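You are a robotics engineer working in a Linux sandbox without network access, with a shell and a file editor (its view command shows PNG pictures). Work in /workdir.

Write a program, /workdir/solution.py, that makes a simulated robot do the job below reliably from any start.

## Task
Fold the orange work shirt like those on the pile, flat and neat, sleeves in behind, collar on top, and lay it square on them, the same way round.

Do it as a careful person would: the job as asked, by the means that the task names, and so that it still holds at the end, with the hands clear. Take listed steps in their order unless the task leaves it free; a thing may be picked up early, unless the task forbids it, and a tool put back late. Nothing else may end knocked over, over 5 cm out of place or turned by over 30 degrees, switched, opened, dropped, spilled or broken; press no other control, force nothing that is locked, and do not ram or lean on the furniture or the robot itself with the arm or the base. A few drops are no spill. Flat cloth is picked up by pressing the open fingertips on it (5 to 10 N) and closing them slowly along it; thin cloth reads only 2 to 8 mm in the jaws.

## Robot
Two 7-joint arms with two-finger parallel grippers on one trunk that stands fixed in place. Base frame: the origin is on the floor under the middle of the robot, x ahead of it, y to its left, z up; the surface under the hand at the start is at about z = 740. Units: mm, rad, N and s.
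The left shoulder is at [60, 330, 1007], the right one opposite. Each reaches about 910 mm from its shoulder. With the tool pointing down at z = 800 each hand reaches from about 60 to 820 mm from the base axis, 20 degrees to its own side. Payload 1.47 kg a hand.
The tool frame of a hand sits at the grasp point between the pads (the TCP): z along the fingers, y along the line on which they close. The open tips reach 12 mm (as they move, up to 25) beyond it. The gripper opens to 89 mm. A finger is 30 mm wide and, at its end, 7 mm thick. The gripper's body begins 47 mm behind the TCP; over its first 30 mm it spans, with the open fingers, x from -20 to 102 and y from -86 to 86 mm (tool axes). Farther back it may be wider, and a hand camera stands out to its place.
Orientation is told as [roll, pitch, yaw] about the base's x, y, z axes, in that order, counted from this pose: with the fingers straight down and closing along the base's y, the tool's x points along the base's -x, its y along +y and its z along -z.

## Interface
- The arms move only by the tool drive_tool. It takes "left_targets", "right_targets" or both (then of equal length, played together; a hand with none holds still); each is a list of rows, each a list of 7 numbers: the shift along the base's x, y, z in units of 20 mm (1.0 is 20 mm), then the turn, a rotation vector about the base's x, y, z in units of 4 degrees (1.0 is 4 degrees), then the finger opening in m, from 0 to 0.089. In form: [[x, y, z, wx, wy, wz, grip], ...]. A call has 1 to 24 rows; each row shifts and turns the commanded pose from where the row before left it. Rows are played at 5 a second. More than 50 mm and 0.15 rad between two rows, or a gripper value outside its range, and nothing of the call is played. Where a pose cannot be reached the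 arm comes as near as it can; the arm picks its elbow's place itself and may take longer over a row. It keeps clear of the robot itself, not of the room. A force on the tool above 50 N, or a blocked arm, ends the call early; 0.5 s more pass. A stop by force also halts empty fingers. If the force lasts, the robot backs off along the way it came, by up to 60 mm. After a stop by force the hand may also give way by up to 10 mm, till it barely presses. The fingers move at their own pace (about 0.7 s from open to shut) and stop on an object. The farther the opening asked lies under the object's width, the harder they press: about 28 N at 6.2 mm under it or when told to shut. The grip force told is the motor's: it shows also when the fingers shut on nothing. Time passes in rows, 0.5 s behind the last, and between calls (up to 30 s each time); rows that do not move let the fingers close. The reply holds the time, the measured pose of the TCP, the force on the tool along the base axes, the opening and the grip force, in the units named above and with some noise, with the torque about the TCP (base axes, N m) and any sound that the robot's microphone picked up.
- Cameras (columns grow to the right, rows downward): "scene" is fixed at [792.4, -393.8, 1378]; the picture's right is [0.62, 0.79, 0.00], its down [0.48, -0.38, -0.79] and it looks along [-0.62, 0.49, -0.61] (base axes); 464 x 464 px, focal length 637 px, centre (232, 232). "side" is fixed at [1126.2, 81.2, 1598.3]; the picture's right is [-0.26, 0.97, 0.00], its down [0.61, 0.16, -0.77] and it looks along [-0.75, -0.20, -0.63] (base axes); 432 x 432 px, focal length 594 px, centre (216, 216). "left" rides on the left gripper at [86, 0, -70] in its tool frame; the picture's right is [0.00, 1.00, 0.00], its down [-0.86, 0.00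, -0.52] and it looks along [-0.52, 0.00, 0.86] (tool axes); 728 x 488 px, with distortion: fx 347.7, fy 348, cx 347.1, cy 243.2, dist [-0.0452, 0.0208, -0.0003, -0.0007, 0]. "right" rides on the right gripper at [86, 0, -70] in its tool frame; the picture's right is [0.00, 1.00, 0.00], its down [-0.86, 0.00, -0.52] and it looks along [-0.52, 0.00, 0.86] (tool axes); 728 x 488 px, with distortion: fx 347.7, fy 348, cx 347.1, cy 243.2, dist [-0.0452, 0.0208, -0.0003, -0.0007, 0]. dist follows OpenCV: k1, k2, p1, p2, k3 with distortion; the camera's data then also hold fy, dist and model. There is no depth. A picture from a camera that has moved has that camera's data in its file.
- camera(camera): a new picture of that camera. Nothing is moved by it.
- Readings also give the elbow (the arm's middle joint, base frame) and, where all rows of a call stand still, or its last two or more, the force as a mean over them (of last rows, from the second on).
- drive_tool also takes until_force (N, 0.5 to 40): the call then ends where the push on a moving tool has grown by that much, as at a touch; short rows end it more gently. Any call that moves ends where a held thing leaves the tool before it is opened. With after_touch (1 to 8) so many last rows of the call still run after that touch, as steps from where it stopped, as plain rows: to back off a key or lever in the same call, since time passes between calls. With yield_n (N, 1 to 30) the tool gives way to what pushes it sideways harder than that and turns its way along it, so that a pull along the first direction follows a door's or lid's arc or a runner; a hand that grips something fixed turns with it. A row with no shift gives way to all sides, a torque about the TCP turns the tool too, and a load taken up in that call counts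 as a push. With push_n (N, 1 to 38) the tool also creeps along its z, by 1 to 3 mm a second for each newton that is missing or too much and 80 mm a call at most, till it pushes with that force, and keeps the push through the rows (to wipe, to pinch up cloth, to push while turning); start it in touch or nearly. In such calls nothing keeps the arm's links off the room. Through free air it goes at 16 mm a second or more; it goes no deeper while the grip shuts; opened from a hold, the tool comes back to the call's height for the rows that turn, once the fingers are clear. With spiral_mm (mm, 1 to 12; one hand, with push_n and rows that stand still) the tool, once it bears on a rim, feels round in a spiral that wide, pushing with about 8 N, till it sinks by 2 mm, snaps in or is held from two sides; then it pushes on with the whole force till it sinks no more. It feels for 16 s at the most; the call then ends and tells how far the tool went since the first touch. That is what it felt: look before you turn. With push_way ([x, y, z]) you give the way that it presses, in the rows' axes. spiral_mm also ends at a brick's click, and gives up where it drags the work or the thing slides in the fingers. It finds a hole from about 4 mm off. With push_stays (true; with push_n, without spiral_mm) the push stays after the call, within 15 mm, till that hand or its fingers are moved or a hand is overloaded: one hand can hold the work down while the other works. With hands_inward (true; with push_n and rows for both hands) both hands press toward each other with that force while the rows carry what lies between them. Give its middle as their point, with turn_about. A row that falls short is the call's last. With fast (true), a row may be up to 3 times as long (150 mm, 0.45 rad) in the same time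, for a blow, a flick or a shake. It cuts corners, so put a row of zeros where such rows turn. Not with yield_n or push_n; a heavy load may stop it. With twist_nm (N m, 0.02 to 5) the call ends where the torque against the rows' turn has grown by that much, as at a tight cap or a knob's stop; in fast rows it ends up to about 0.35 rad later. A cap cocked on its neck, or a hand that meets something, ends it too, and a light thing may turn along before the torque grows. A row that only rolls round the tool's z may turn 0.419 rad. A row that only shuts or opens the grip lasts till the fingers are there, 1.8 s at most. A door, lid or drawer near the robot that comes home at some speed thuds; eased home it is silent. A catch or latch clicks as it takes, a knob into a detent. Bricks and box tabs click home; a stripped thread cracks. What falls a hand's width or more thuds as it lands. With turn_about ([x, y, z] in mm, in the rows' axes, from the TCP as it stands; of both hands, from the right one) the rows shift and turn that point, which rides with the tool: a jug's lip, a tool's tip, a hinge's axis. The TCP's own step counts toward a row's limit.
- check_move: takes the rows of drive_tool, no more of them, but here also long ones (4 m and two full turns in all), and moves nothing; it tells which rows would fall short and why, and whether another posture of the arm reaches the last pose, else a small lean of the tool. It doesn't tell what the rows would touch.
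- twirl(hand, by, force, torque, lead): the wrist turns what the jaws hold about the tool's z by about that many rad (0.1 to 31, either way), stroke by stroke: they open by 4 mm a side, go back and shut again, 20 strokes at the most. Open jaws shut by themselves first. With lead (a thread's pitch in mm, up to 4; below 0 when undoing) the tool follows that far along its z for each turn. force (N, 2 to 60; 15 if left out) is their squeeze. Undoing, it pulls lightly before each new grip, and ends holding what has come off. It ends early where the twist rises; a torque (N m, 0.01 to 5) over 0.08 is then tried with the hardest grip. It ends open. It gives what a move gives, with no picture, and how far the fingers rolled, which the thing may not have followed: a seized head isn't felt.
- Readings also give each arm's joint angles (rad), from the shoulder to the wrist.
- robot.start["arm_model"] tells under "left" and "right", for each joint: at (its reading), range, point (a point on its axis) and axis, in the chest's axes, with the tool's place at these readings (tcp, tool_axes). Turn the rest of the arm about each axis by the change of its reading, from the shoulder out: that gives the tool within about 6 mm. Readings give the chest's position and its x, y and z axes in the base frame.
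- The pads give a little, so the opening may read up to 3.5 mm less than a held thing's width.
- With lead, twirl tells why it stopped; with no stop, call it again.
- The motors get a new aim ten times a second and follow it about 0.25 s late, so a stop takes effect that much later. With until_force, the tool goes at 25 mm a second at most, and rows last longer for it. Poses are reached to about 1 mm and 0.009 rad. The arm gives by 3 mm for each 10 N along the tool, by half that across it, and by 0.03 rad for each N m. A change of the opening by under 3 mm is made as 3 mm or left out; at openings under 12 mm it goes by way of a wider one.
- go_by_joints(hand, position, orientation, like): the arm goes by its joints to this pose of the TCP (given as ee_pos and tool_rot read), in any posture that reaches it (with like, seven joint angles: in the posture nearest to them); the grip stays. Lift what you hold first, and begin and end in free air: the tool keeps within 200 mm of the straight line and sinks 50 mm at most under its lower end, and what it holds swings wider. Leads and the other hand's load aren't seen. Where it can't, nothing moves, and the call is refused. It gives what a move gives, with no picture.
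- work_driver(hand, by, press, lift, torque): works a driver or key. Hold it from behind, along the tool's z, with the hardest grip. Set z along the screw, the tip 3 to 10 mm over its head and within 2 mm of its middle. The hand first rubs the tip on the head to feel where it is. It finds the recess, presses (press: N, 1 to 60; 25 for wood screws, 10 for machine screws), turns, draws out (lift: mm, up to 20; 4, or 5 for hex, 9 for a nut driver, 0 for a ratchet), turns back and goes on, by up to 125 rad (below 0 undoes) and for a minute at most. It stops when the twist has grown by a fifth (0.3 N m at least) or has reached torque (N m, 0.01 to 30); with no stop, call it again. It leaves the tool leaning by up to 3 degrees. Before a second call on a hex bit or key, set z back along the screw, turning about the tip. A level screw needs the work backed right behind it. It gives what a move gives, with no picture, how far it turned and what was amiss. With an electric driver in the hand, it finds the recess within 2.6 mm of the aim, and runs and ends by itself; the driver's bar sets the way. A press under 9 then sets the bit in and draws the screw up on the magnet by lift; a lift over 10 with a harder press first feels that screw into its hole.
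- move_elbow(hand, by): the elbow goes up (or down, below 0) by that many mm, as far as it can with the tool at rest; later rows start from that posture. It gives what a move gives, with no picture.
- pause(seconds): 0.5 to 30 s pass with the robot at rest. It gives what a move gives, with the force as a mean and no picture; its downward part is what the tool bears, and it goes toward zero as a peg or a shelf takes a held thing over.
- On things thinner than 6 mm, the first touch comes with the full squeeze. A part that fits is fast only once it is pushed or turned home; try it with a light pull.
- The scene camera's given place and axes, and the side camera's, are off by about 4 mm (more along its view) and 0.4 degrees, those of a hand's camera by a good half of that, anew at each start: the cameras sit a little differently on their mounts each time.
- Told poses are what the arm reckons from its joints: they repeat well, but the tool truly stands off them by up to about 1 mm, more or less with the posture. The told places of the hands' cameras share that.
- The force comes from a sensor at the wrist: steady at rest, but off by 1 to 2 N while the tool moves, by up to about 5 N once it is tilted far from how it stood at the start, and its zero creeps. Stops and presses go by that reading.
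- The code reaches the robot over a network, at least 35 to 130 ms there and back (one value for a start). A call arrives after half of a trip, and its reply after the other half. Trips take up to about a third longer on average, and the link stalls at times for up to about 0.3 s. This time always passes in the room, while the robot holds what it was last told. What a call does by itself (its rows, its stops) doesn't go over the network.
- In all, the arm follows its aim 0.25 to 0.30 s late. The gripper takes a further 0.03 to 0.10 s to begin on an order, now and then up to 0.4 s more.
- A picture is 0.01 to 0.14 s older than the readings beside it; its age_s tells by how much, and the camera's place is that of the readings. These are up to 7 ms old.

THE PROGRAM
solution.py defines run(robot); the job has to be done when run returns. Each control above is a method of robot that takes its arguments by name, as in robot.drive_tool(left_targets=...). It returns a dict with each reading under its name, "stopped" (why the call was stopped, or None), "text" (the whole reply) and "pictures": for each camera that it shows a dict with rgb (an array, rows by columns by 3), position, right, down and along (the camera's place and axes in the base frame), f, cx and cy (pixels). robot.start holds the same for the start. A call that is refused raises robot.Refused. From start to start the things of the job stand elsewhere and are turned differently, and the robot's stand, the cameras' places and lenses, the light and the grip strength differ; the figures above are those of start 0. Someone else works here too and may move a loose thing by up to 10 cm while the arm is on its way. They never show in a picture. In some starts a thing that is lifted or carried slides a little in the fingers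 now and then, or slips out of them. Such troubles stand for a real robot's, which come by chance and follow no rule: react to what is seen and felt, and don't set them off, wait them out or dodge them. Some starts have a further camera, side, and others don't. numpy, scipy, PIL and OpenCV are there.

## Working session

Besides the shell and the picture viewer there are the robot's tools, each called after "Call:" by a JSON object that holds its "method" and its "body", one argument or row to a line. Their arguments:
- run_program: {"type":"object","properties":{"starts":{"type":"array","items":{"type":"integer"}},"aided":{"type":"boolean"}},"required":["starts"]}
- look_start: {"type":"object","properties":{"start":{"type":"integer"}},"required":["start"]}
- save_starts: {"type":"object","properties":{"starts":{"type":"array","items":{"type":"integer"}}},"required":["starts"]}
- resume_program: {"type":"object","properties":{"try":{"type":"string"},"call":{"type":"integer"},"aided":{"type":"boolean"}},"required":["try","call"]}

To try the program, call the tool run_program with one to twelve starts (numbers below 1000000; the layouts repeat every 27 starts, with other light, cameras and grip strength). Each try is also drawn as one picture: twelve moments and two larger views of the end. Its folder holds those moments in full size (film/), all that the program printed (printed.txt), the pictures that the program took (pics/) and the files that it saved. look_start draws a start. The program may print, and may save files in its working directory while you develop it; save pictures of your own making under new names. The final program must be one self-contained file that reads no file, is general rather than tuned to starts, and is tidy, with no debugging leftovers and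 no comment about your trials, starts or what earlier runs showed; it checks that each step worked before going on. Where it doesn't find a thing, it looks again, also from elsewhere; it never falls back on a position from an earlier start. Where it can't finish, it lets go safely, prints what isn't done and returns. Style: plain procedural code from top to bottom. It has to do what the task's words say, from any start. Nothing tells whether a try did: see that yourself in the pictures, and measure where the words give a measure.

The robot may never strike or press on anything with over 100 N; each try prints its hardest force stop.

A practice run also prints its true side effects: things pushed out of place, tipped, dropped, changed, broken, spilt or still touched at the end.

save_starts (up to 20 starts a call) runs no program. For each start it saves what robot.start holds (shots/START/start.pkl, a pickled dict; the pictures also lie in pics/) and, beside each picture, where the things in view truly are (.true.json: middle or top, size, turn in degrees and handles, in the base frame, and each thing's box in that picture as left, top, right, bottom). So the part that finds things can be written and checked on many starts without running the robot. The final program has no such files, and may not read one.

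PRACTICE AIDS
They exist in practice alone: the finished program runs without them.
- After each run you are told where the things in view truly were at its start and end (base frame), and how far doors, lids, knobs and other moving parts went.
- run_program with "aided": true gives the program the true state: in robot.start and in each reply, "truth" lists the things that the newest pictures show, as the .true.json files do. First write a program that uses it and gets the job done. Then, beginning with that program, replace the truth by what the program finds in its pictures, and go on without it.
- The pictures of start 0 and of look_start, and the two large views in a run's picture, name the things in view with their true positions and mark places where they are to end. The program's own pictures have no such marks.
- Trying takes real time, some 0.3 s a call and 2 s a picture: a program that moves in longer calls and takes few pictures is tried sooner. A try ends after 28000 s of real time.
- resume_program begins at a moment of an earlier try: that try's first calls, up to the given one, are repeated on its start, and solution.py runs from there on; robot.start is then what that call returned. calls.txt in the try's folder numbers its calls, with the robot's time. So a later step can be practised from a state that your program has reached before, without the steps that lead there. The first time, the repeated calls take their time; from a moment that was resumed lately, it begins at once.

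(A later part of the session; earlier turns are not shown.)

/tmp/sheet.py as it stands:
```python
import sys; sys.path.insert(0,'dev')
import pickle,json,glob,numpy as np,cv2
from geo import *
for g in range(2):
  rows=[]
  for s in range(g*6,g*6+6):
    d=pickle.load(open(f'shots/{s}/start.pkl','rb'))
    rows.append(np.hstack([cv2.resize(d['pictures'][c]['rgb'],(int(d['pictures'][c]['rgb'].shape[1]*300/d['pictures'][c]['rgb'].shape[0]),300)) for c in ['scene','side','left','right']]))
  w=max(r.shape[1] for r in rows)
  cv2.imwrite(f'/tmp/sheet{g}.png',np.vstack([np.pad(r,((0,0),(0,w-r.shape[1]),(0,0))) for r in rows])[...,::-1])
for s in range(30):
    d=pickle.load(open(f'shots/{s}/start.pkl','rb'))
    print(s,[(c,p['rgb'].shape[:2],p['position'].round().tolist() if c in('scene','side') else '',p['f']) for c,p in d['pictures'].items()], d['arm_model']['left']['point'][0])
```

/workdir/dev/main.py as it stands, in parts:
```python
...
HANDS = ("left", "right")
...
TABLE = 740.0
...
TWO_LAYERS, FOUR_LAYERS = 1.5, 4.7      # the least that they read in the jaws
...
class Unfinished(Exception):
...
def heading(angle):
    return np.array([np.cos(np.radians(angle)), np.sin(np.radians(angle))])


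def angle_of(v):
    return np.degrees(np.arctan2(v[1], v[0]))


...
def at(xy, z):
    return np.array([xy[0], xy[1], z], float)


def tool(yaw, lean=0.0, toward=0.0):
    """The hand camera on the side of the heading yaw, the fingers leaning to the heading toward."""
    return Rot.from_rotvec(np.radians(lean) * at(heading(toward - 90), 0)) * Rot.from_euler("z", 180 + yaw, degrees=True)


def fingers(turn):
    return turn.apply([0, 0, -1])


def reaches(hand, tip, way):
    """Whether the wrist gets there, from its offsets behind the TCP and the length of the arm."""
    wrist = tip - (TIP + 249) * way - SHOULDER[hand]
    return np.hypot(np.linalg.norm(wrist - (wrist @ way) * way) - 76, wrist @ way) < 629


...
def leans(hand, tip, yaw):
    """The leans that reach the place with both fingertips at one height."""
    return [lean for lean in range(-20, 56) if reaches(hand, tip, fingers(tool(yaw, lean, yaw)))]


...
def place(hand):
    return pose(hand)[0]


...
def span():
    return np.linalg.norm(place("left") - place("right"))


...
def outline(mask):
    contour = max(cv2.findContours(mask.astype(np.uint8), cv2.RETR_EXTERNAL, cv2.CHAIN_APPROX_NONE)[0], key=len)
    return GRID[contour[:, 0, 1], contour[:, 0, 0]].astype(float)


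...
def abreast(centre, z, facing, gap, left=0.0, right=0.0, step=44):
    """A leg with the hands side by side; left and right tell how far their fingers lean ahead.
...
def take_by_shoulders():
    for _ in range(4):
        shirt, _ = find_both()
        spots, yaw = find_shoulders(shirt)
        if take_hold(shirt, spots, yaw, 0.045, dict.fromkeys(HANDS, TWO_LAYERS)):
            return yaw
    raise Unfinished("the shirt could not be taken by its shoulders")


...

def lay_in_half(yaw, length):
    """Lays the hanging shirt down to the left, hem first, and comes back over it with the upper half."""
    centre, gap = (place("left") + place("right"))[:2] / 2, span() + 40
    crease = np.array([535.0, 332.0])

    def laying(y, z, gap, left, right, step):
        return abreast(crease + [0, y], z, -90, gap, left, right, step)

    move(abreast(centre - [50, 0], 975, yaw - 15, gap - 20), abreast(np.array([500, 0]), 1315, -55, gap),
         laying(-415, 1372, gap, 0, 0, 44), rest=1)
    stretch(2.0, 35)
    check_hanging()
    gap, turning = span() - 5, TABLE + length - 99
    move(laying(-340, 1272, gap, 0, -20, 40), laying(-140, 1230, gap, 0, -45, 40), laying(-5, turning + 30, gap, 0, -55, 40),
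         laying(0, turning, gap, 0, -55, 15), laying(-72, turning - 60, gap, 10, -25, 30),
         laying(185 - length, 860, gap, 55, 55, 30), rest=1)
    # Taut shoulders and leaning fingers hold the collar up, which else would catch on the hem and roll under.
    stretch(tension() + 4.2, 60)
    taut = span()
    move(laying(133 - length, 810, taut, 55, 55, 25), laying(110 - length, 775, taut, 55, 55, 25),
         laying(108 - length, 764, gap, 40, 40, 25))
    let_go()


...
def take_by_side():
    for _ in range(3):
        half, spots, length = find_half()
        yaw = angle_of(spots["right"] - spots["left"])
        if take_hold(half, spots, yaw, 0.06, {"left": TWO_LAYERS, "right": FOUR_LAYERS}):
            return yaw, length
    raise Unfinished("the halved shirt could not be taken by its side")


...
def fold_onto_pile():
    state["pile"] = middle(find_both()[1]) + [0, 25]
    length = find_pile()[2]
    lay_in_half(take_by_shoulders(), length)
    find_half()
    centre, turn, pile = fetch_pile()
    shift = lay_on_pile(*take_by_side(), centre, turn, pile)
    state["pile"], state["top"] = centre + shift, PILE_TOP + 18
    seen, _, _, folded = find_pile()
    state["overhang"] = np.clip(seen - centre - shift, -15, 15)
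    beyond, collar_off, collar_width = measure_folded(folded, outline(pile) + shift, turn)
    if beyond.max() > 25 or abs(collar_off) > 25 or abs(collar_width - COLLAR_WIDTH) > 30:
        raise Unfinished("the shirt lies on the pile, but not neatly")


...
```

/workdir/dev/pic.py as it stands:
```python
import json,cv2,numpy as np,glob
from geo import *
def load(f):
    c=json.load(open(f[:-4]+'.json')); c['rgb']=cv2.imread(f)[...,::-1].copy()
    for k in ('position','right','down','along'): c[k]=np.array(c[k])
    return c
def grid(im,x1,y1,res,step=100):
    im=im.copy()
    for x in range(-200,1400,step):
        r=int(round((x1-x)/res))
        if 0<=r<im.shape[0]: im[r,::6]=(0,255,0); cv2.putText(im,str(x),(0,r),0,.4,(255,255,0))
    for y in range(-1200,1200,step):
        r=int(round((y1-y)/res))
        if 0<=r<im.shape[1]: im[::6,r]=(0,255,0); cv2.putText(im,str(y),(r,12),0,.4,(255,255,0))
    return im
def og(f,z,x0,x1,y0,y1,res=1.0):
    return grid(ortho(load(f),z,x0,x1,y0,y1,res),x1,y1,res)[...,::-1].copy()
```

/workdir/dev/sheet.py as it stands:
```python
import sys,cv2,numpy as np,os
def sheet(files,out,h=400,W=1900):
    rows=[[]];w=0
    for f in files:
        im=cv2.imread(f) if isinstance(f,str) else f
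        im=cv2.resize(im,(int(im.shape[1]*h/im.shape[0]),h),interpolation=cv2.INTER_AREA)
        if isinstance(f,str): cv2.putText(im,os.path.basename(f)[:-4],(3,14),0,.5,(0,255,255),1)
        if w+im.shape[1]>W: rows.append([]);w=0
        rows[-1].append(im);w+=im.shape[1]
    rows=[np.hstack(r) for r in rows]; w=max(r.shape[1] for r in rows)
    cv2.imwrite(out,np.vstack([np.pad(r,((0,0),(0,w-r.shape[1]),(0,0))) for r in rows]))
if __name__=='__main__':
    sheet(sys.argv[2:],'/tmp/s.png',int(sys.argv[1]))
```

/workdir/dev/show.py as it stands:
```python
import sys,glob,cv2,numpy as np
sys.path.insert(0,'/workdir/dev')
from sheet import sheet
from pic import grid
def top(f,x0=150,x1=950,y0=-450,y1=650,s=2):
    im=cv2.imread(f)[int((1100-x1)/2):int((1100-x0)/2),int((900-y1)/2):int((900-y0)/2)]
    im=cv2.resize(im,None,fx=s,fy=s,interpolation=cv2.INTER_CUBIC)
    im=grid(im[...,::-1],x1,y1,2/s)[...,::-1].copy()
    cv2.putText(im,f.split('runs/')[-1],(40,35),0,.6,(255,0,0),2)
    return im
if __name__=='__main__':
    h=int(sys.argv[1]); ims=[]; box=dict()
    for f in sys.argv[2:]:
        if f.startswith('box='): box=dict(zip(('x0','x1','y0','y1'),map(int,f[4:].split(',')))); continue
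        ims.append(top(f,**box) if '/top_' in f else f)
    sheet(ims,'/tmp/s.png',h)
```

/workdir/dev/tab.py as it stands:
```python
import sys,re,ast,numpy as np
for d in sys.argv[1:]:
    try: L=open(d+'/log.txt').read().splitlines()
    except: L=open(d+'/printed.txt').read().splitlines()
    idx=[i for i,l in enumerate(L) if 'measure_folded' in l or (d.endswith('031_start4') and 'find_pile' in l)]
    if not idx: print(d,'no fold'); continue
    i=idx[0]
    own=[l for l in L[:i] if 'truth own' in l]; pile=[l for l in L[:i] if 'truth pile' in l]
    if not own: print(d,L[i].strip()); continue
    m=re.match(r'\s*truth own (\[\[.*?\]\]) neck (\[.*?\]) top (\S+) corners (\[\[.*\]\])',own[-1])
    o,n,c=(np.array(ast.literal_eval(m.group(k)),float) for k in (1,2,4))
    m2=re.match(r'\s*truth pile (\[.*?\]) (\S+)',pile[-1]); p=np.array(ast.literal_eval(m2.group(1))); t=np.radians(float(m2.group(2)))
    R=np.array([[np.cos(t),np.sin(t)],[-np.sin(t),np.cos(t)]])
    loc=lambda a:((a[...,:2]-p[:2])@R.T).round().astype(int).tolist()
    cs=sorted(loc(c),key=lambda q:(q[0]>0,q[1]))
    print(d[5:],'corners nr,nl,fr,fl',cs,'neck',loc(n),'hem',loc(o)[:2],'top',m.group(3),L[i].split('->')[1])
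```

View /tmp/s.png

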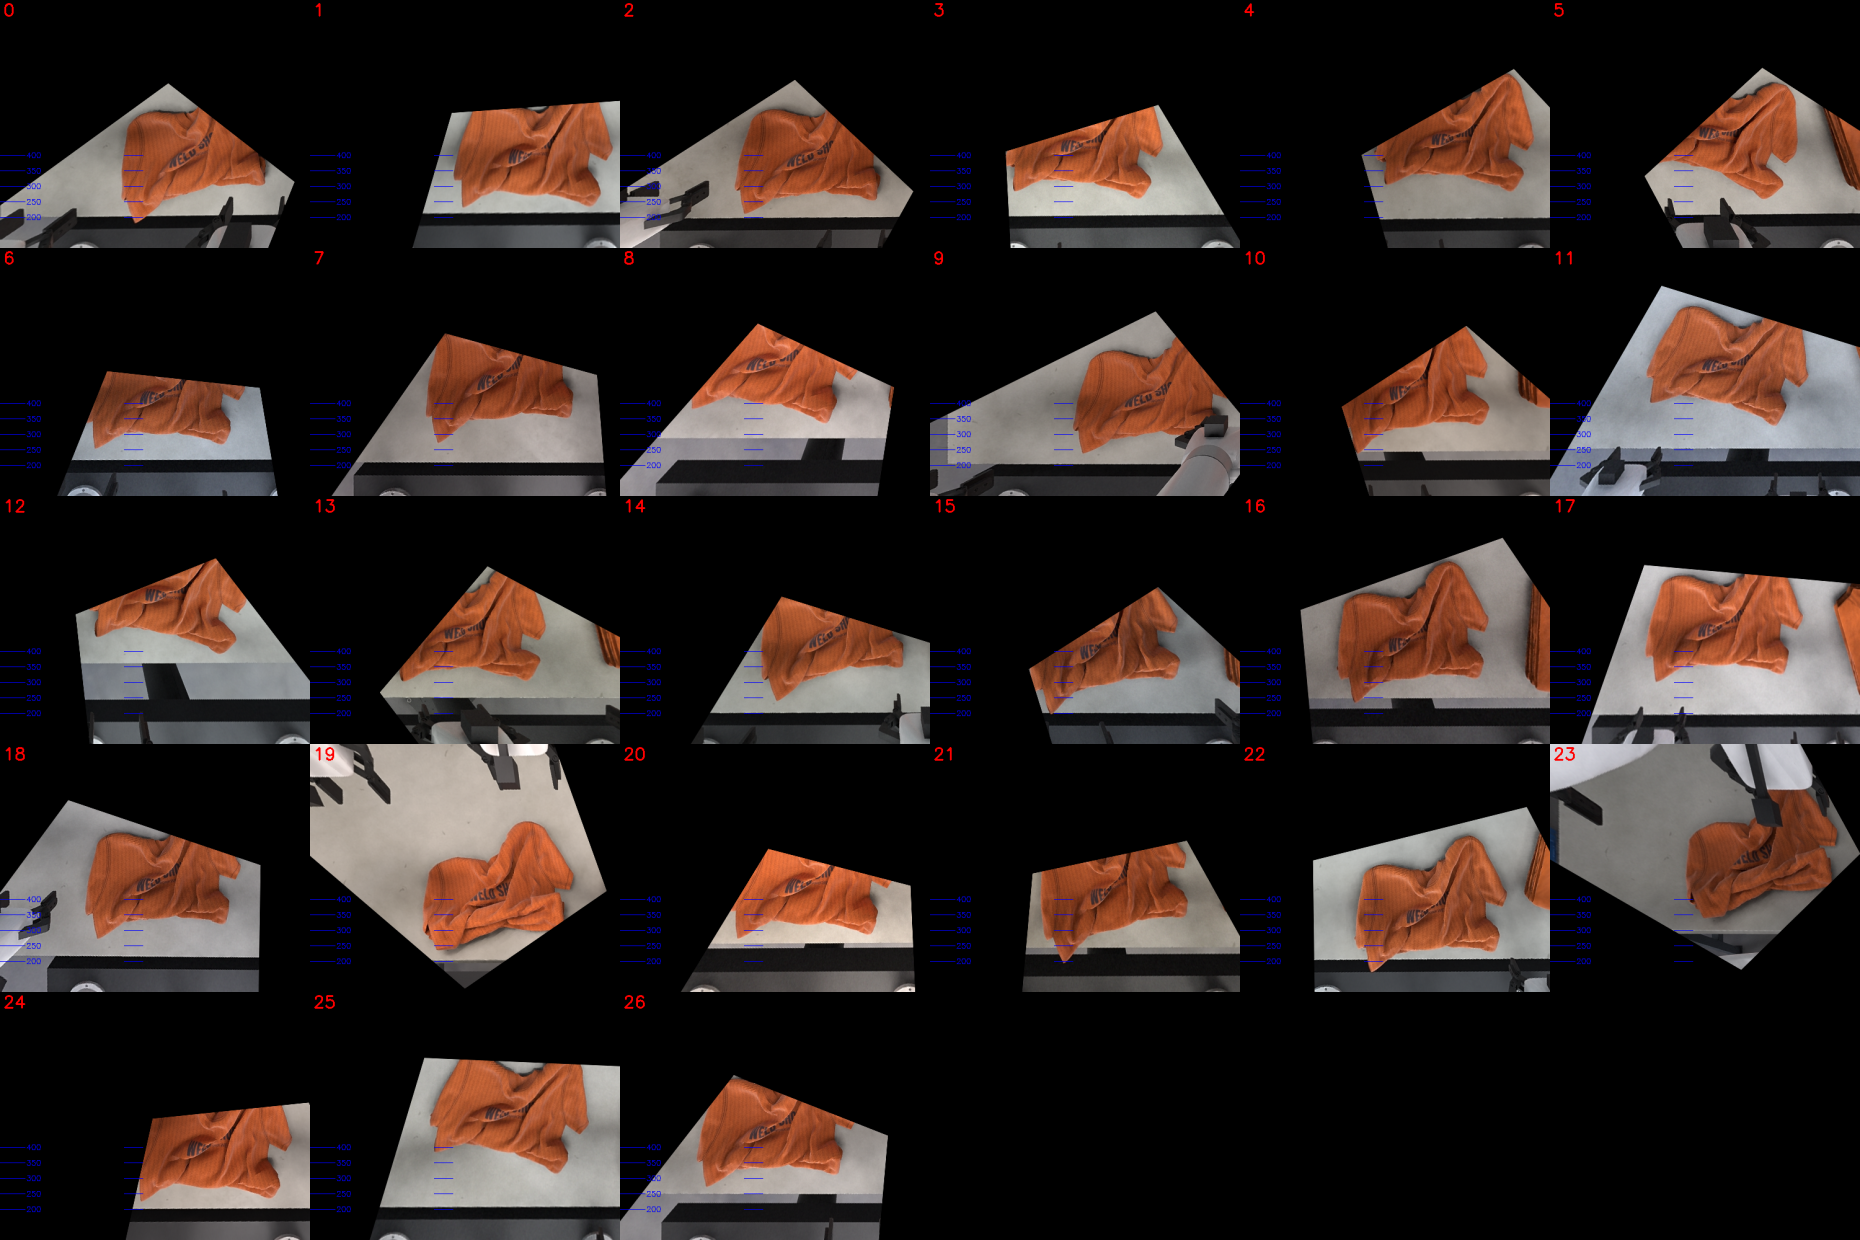

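```bash
cd /workdir && grep -h -A3 "truth own" runs/030_start12/log.txt runs/030_start23/log.txt runs/040_start23/log.txt runs/03[012]_start8/log.txt 2>/dev/null | grep -v "^#" | cut -c1-230 | head -60
cat > /tmp/r.py <<'E'
import sys,numpy as np
sys.path.insert(0,'/workdir/dev')
import main as M
for y in (20,35,50,65,75,90):
    row=[]
    for lim in (-20,-24):
      for yaw in (-80,-90,-100):
        best=0
        for x in range(640,780,2):
            if M.reaches('right',M.at((x,y),740),M.fingers(M.tool(yaw,lim,yaw))): best=x
        row.append(best)
    print(y,row)
E
python3 /tmp/r.py; grep -h "measure_half" runs/040_*/log.txt runs/035_*/log.txt | awk 'NR%2==0'
```

```text
   truth own [[560, 335, 742], [448, -98, 745], [620, -110, 741], [646, 274, 741]] neck [677.0, 38.0, 742.0] top 806.0 corners [[757, 233, 743], [488, 304, 786], [414, -85, 770], [749, -142, 743]]
   view 1 745.0
   truth pile [601.0, -459.0, 789.0] 1.0
--
   truth own [[768, 69, 742], [337, 81, 699], [341, 206, 690], [738, 180, 745]] neck [534.0, 34.0, 742.0] top 779.0 corners [[779, 70, 749], [789, 363, 754], [312, 364, 738], [332, 77, 761]]
   view 5 752.0
   measure_half -> [{'left': [692, 340], 'right': [672, 72]}, [353, 174], [354, 319], 319.5]
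--
   truth own [[713, 48, 1191], [717, 68, 934], [662, 20, 832], [617, 63, 1114]] neck [760.0, 28.0, 1196.0] top 1323.0 corners [[788, 18, 1121], [788, 18, 1121], [411, 70, 1226], [446, -21, 936]]
   view 11 791.0
--
   truth own [[690, -208, 800], [682, -252, 802], [626, -162, 800], [599, -271, 808]] neck [740.0, -226.0, 800.0] top 832.0 corners [[731, -372, 796], [715, -92, 820], [389, -100, 826], [389, -360, 820]]
   view 12 809.0
   find_pile -> [[571, -234], 0.5, [369, 283], 'mask']
   measure_folded -> [[4, 4, 14, 0], 7.5, 147.0]
--
   truth own [[719, -436, 800], [712, -479, 802], [654, -391, 800], [630, -500, 808]] neck [769.0, -452.0, 800.0] top 831.0 corners [[764, -598, 796], [742, -318, 820], [417, -333, 825], [421, -594, 820]]
   truth pile [598.0, -459.0, 789.0] 0.0
   view 14 809.0
   find_pile -> [[600, -462], 1.8, [368, 283], 'mask']
--
   truth own [[370, 116, 742], [483, -316, 745], [639, -243, 741], [475, 105, 741]] neck [617.0, -85.0, 742.0] top 806.0 corners [[768, -208, 743], [592, 123, 743], [323, 54, 786], [447, -322, 770]]
   view 1 745.0
   truth pile [650.0, -602.0, 789.0] -7.0
--
   truth own [[768, 52, 742], [306, 38, 750], [340, 198, 745], [726, 169, 745]] neck [524.0, 16.0, 742.0] top 775.0 corners [[776, 54, 750], [777, 351, 751], [298, 339, 767], [306, 38, 750]]
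   view 5 752.0
   measure_half -> [{'left': [683, 329], 'right': [672, 75]}, 354.9, None]
--
   truth own [[919, -101, 1231], [937, -122, 953], [846, -96, 834], [857, -29, 1141]] neck [922.0, -154.0, 1195.0] top 1326.0 corners [[943, -111, 948], [691, 94, 1233], [668, -36, 942], [927, -172, 1128]]
   view 11 791.0
   pile_shift -> [0, 0]
--
   truth own [[754, -292, 800], [721, -339, 800], [713, -214, 800], [651, -291, 809]] neck [765.0, -346.0, 800.0] top 839.0 corners [[829, -205, 811], [571, -40, 815], [417, -253, 822], [687, -455, 810]]
   view 12 809.0
   find_pile -> [[637, -245], -34.6, 365.2, 'mask']
   measure_folded -> [[2, -1, 11, 7], -8.4, 144.2]
--
   truth own [[768, -590, 800], [761, -646, 800], [696, -539, 800], [677, -636, 809]] neck [804.0, -634.0, 800.0] top 838.0 corners [[795, -478, 809], [489, -449, 812], [451, -710, 821], [784, -765, 809]]
   truth pile [638.0, -609.0, 789.0] -7.0
   view 14 809.0
   find_pile -> [[634, -605], -7.2, 370.1, 'mask']
20 [698, 714, 730, 702, 722, 738]
35 [692, 708, 724, 696, 716, 732]
50 [686, 702, 716, 690, 710, 726]
65 [678, 696, 710, 684, 702, 720]
75 [674, 690, 704, 678, 698, 716]
90 [666, 682, 696, 672, 690, 708]
   measure_half -> [{'left': [679, 323], 'right': [668, 65]}, 350.8, None]
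   measure_half -> [{'left': [683, 327], 'right': [673, 72]}, 353.4, None]
   measure_half -> [{'left': [693, 327], 'right': [673, 73]}, 355.2, None]
   measure_half -> [{'left': [677, 331], 'right': [670, 84]}, 362.2, None]
   measure_half -> [{'left': [662, 312], 'right': [673, 48]}, 346.8, None]
   measure_half -> [{'left': [684, 321], 'right': [673, 65]}, 353.2, None]
   measure_half -> [{'left': [683, 329], 'right': [671, 76]}, 355.2, None]
   measure_half -> [{'left': [679, 328], 'right': [664, 82]}, 362.9, None]
   measure_half -> [{'left': [682, 334], 'right': [674, 82]}, 357.6, None]
   measure_half -> [{'left': [687, 325], 'right': [667, 63]}, 347.2, None]
   measure_half -> [{'left': [685, 329], 'right': [667, 78]}, 358.1, None]
   measure_half -> [{'left': [686, 334], 'right': [663, 90]}, 365.2, None]
   measure_half -> [{'left': [678, 321], 'right': [672, 62]}, 349.7, None]
   measure_half -> [{'left': [693, 323], 'right': [680, 67]}, 352.0, None]
   measure_half -> [{'left': [681, 334], 'right': [661, 87]}, 362.3, None]
   measure_half -> [{'left': [686, 331], 'right': [668, 79]}, 357.2, None]
   measure_half -> [{'left': [684, 335], 'right': [671, 88]}, 361.6, None]
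   measure_half -> [{'left': [691, 333], 'right': [674, 81]}, 356.3, None]
   measure_half -> [{'left': [685, 328], 'right': [665, 77]}, 357.9, None]
```

```bash
cd /workdir && ls -d runs/*_start12 runs/*_start23 runs/*_start1103 runs/*_start8 runs/*_start1088; ls runs/030_start12; python3 dev/show.py 450 box=230,860,-130,430 runs/030_start12/top_09.png runs/040_start12/top_09.png runs/040_start23/top_09.png runs/040_start1103/top_09.png runs/035_start1088/top_09.png runs/040_start1086/top_09.png runs/040_start20/top_09.png runs/040_start6/top_09.png
```

```text
runs/005_start23
runs/005_start8
runs/010_start8
runs/016_start8
runs/020_start23
runs/020_start8
runs/021_start23
runs/021_start8
runs/022_start8
runs/030_start12
runs/035_start1088
runs/035_start1103
runs/040_start1103
runs/040_start12
runs/040_start23
calls.txt
film
film.png
log.txt
pics
printed.txt
solution.py
top_01.png
top_02.png
top_03.png
top_04.png
top_05.png
top_06.png
top_07.png
top_08.png
top_09.png
top_10.png
top_11.png
top_12.png
top_13.png
top_14.png
```

View /tmp/s.png

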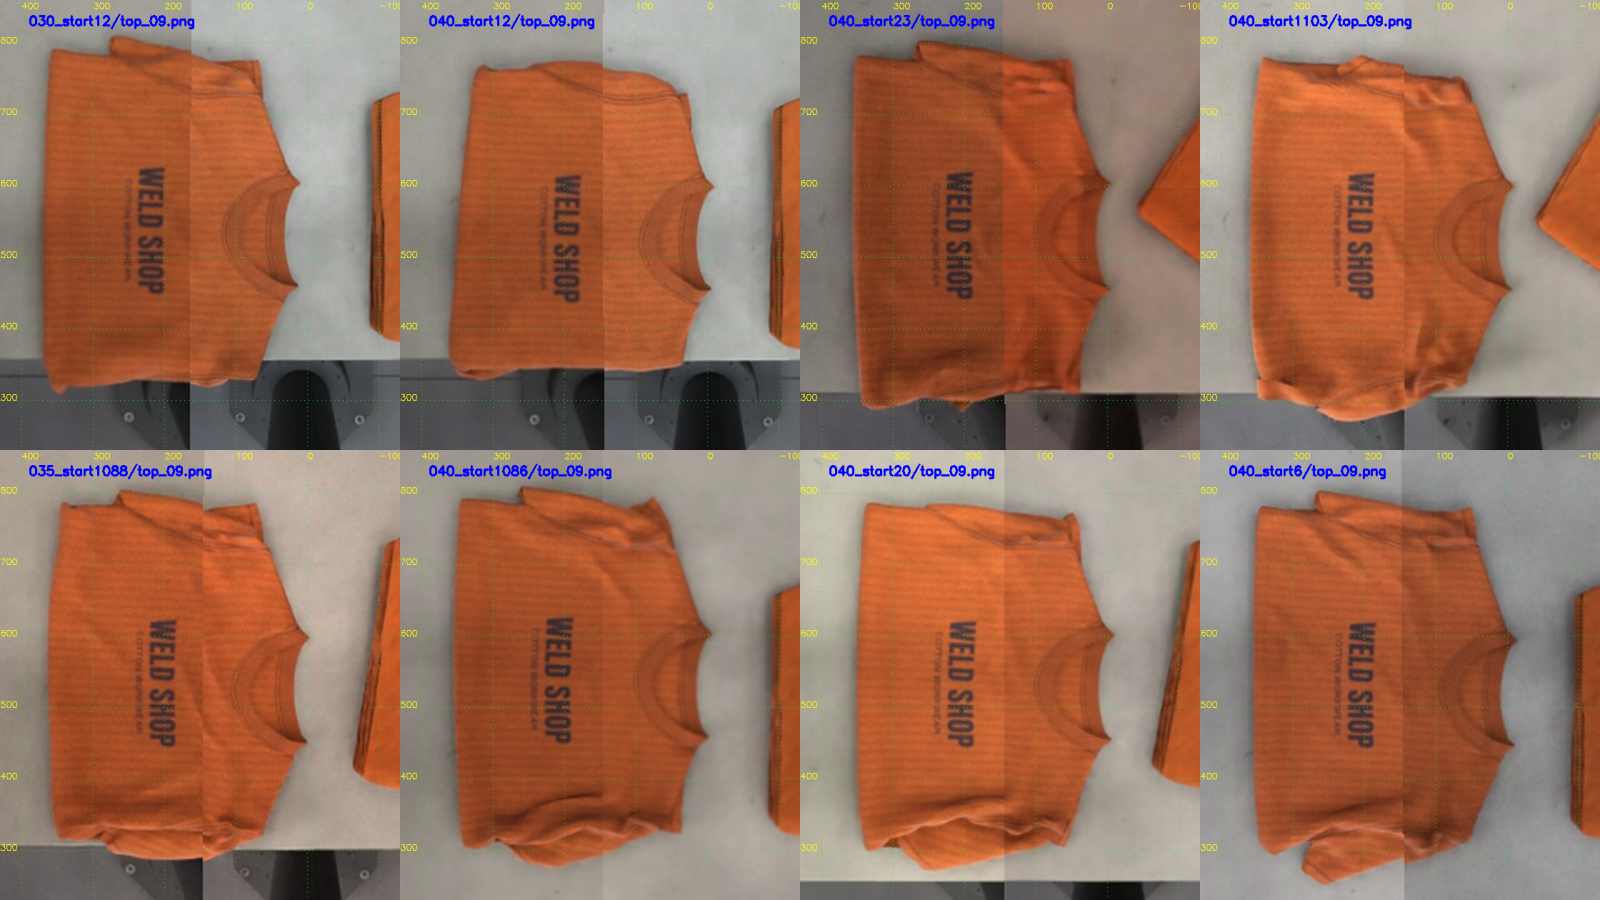

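```bash
cd /workdir && python3 dev/tab.py runs/030_* runs/032_* runs/040_*; sed -i 's/c,t,sz,_=ast.literal_eval(L\[k+1\].split(.->.)\[1\])/c,t,sz,_=ast.literal_eval(L[k+1].split("->")[1]); sz=sz if isinstance(sz,list) else (sz,281)/' dev/fin.py; python3 dev/fin.py runs/040_*; cat runs/040_start1086/printed.txt
```

```text
030_start11 corners nr,nl,fr,fl [[-159, -139], [-186, 124], [173, -134], [151, 142]] neck [174, 13] hem [[114, 18], [132, -43]] top 838.0  [[6, 2, 12, 4], 8.0, 144.0]
030_start12 corners nr,nl,fr,fl [[-178, -133], [-182, 127], [164, -139], [144, 141]] neck [171, 7] hem [[121, 24], [113, -20]] top 832.0  [[4, 4, 14, 0], 7.5, 147.0]
030_start13 corners nr,nl,fr,fl [[-163, -121], [-168, 140], [164, -139], [147, 139]] neck [174, 9] hem [[94, 11], [69, -20]] top 845.0  [[1, -3, 16, 1], 5.0, 145.9]
030_start14 corners nr,nl,fr,fl [[-161, -131], [-170, 131], [178, -135], [151, 154]] neck [182, 13] hem [[128, 23], [143, -36]] top 833.0  [[-2, -3, 17, 11], 4.2, 147.1]
030_start15 corners nr,nl,fr,fl [[-177, -133], [-184, 130], [168, -132], [148, 148]] neck [172, 5] hem [[115, 38], [106, -17]] top 834.0  [[9, 1, 12, 7], -0.4, 143.0]
030_start18 corners nr,nl,fr,fl [[-158, -137], [-184, 119], [186, -134], [162, 140]] neck [186, 15] hem [[96, -4], [118, -45]] top 833.0  [[5, 5, 14, 0], 14.5, 146.2]
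runs/030_start4 no fold
030_start9 corners nr,nl,fr,fl [[-171, -119], [-176, 123], [169, -136], [159, 142]] neck [178, 11] hem [[116, 31], [105, -39]] top 841.0  [[9, 0, 20, 5], 5.8, 147.9]
032_start16 corners nr,nl,fr,fl [[-157, -124], [-178, 133], [179, -133], [155, 152]] neck [184, 14] hem [[111, 24], [134, -42]] top 834.0  [[2, -2, 16, 6], 3.2, 145.0]
032_start17 corners nr,nl,fr,fl [[-177, -119], [-174, 130], [166, -135], [155, 140]] neck [170, -2] hem [[125, 24], [113, -31]] top 835.0  [[6, 0, 10, 1], -4.6, 146.1]
032_start19 corners nr,nl,fr,fl [[-169, -123], [-170, 137], [171, -135], [152, 143]] neck [174, -3] hem [[132, 31], [131, -23]] top 836.0  [[-6, -2, 12, 6], -7.5, 145.8]
032_start20 corners nr,nl,fr,fl [[-176, -125], [-179, 132], [153, -133], [143, 140]] neck [161, 1] hem [[130, 35], [111, -18]] top 842.0  [[8, -1, 3, 2], -4.3, 148.3]
032_start21 corners nr,nl,fr,fl [[-156, -128], [-181, 131], [174, -136], [155, 149]] neck [180, 11] hem [[119, 23], [143, -41]] top 843.0  [[0, -1, 18, 5], 2.2, 144.2]
032_start22 corners nr,nl,fr,fl [[-180, -118], [-176, 147], [168, -138], [151, 144]] neck [178, 11] hem [[120, 29], [105, -20]] top 831.0  [[5, -3, 19, 13], -0.0, 148.7]
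032_start25 corners nr,nl,fr,fl [[-158, -126], [-175, 132], [175, -134], [155, 142]] neck [180, 2] hem [[116, 16], [125, -45]] top 837.0  [[-2, -2, 10, 6], -3.0, 146.0]
032_start4 corners nr,nl,fr,fl [[-170, -137], [-165, 131], [161, -145], [151, 134]] neck [169, -8] hem [[137, 32], [118, -27]] top 835.0  [[0, 6, 10, -2], -2.0, 142.0]
040_start1081 corners nr,nl,fr,fl [[-171, -126], [-178, 130], [162, -141], [148, 144]] neck [172, 5] hem [[121, 33], [141, -42]] top 836.0  [[0, 1, 14, 2], 2.2, 146.9]
040_start1085 corners nr,nl,fr,fl [[-182, -116], [-183, 137], [157, -140], [147, 148]] neck [169, 6] hem [[129, 48], [117, -22]] top 836.0  [[5, -3, 12, 6], -2.0, 149.0]
040_start1086 corners nr,nl,fr,fl [[-161, -129], [-167, 126], [167, -142], [151, 135]] neck [175, -6] hem [[107, 11], [64, -9]] top 849.0  [[14, 6, 14, 1], -8.0, 147.1]
040_start1103 corners nr,nl,fr,fl [[-193, -126], [-190, 128], [150, -141], [132, 148]] neck [162, 5] hem [[115, 43], [80, -13]] top 840.0  [[22, 0, 7, 8], 1.5, 147.5]
040_start12 corners nr,nl,fr,fl [[-204, -111], [-175, 129], [140, -127], [134, 138]] neck [145, -6] hem [[142, 93], [50, 29]] top 853.0  [[36, 0, -6, -6], -0.3, 136.0]
040_start20 corners nr,nl,fr,fl [[-185, -124], [-168, 138], [155, -135], [142, 142]] neck [162, 1] hem [[124, 31], [105, -21]] top 838.0  [[13, 1, 5, 2], -2.2, 147.5]
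040_start23 corners nr,nl,fr,fl [[-174, -122], [-165, 141], [163, -138], [141, 148]] neck [167, -4] hem [[128, 34], [127, -23]] top 839.0  [[2, -1, 11, 7], -8.4, 144.2]
040_start6 corners nr,nl,fr,fl [[-160, -139], [-181, 121], [177, -129], [142, 144]] neck [172, 5] hem [[117, 37], [115, -47]] top 835.0  [[2, 4, 14, -2], 4.6, 144.9]
   measure_half -> [{'left': [692, 327], 'right': [673, 72]}, 354.9, None]
   measure_half -> [{'left': [693, 327], 'right': [673, 73]}, 355.2, None]
   pile_shift -> [0, 0]
   measure_folded -> [[14, 6, 14, 1], -8.0, 147.1]
```

View /tmp/s.png

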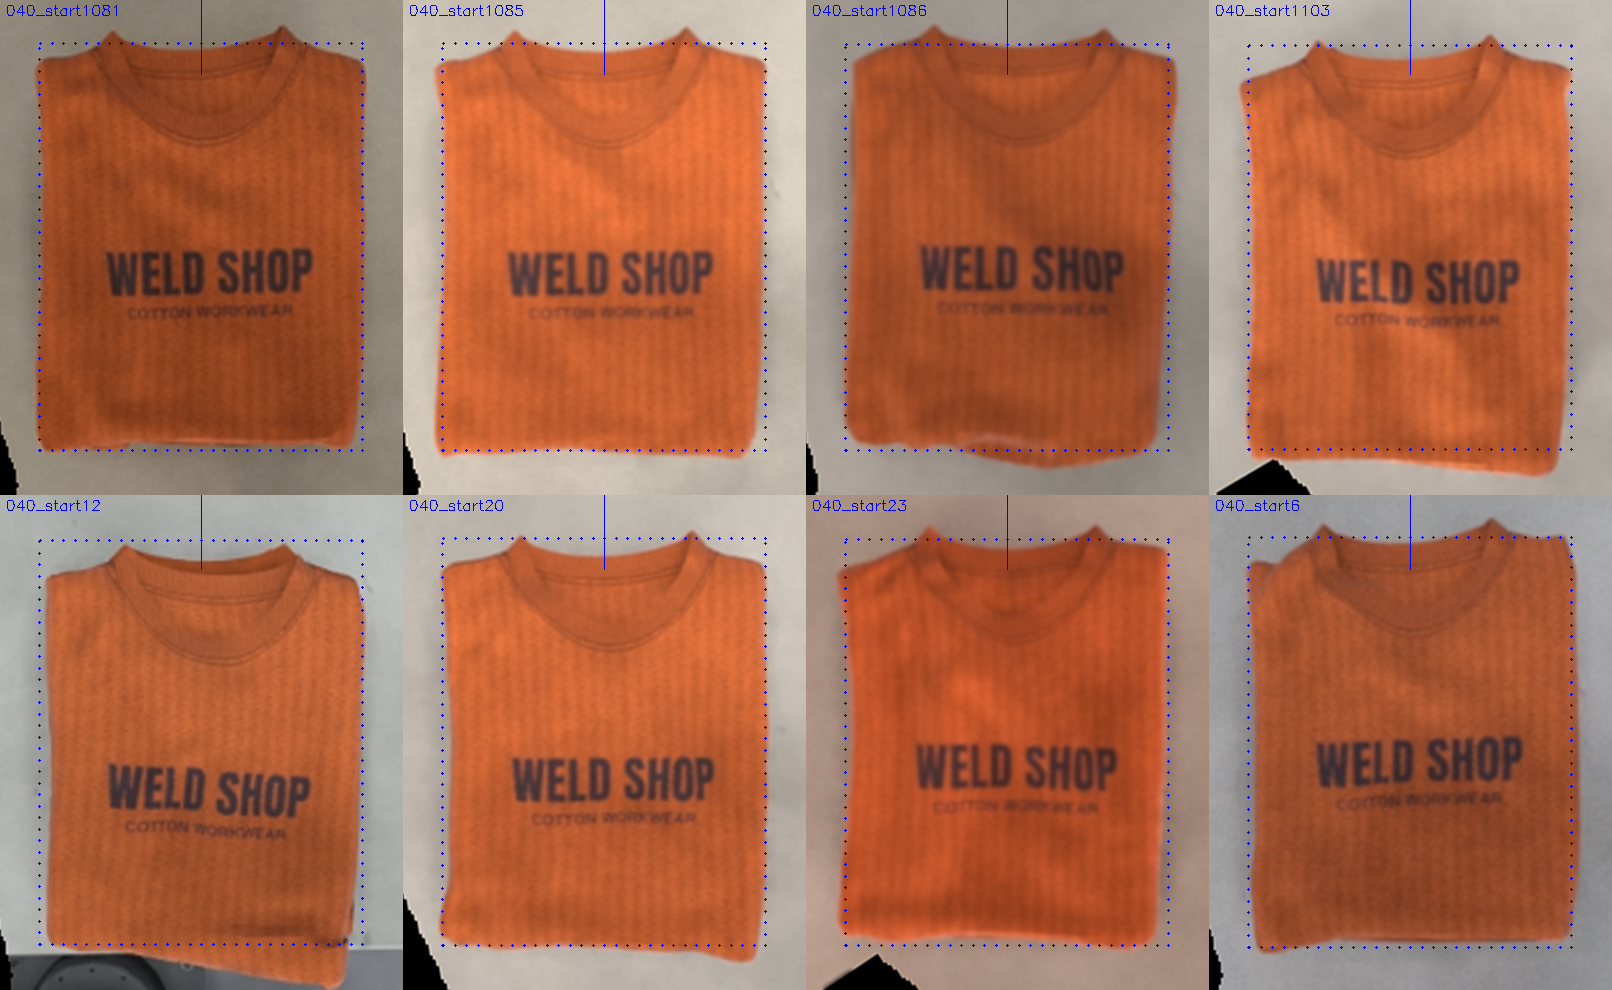

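```bash
cd /workdir && cp dev/main.py dev/main_040.py && python3 - <<'E'
s=open('dev/main.py').read()
s=s.replace('''dict.fromkeys(HANDS, TWO_LAYERS)):
            return yaw
    raise Unfinished("the shirt could not be taken by its shoulders")''','''dict.fromkeys(HANDS, TWO_LAYERS)):
            return yaw, outline(shirt)[:, 0].min()
    raise Unfinished("the shirt could not be taken by its shoulders")''')
s=s.replace('''def lay_in_half(yaw, length):
    """Lays the hanging shirt down to the left, hem first, and comes back over it with the upper half."""
    centre, gap = (place("left") + place("right"))[:2] / 2, span() + 40
    crease = np.array([535.0, 332.0])

    def laying(y, z, gap, left, right, step):
        return abreast(crease + [0, y], z, -90, gap, left, right, step)
''','''def lay_in_half(yaw, nearest, length):
    """Lays the hanging shirt down to the left, hem first, and comes back over it with the upper half.

    The table may end right at the nearest place where the shirt lay, so a shirt from far out is laid farther out.
    """
    centre, gap = (place("left") + place("right"))[:2] / 2, span() + 40
    farther = np.clip((nearest - 300) / 95, 0, 1)
    crease, facing = np.array([535 + 52 * farther, 332]), -90 - 6 * farther

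    def laying(left_of_crease, z, gap, left, right, step):
        return abreast(crease - left_of_crease * heading(facing), z, facing, gap, left, right, step)
''')
s=s.replace("lay_in_half(take_by_shoulders(), length)","lay_in_half(*take_by_shoulders(), length)")
s=s.replace('''        yaw = angle_of(spots["right"] - spots["left"])
        if take_hold''','''        yaw = angle_of(spots["right"] - spots["left"])
        nearer = [spots["right"] - [by, 0] for by in range(0, 20, 2)]
        spots["right"] = next((xy for xy in nearer if leans("right", at(xy, TABLE), yaw)), spots["right"])
        if take_hold''')
open('dev/main.py','w').write(s)
E
cat dev/main.py dev/wrap.py > solution.py; python3 -c "import ast;ast.parse(open('solution.py').read())"
```

```text
(no output)
```

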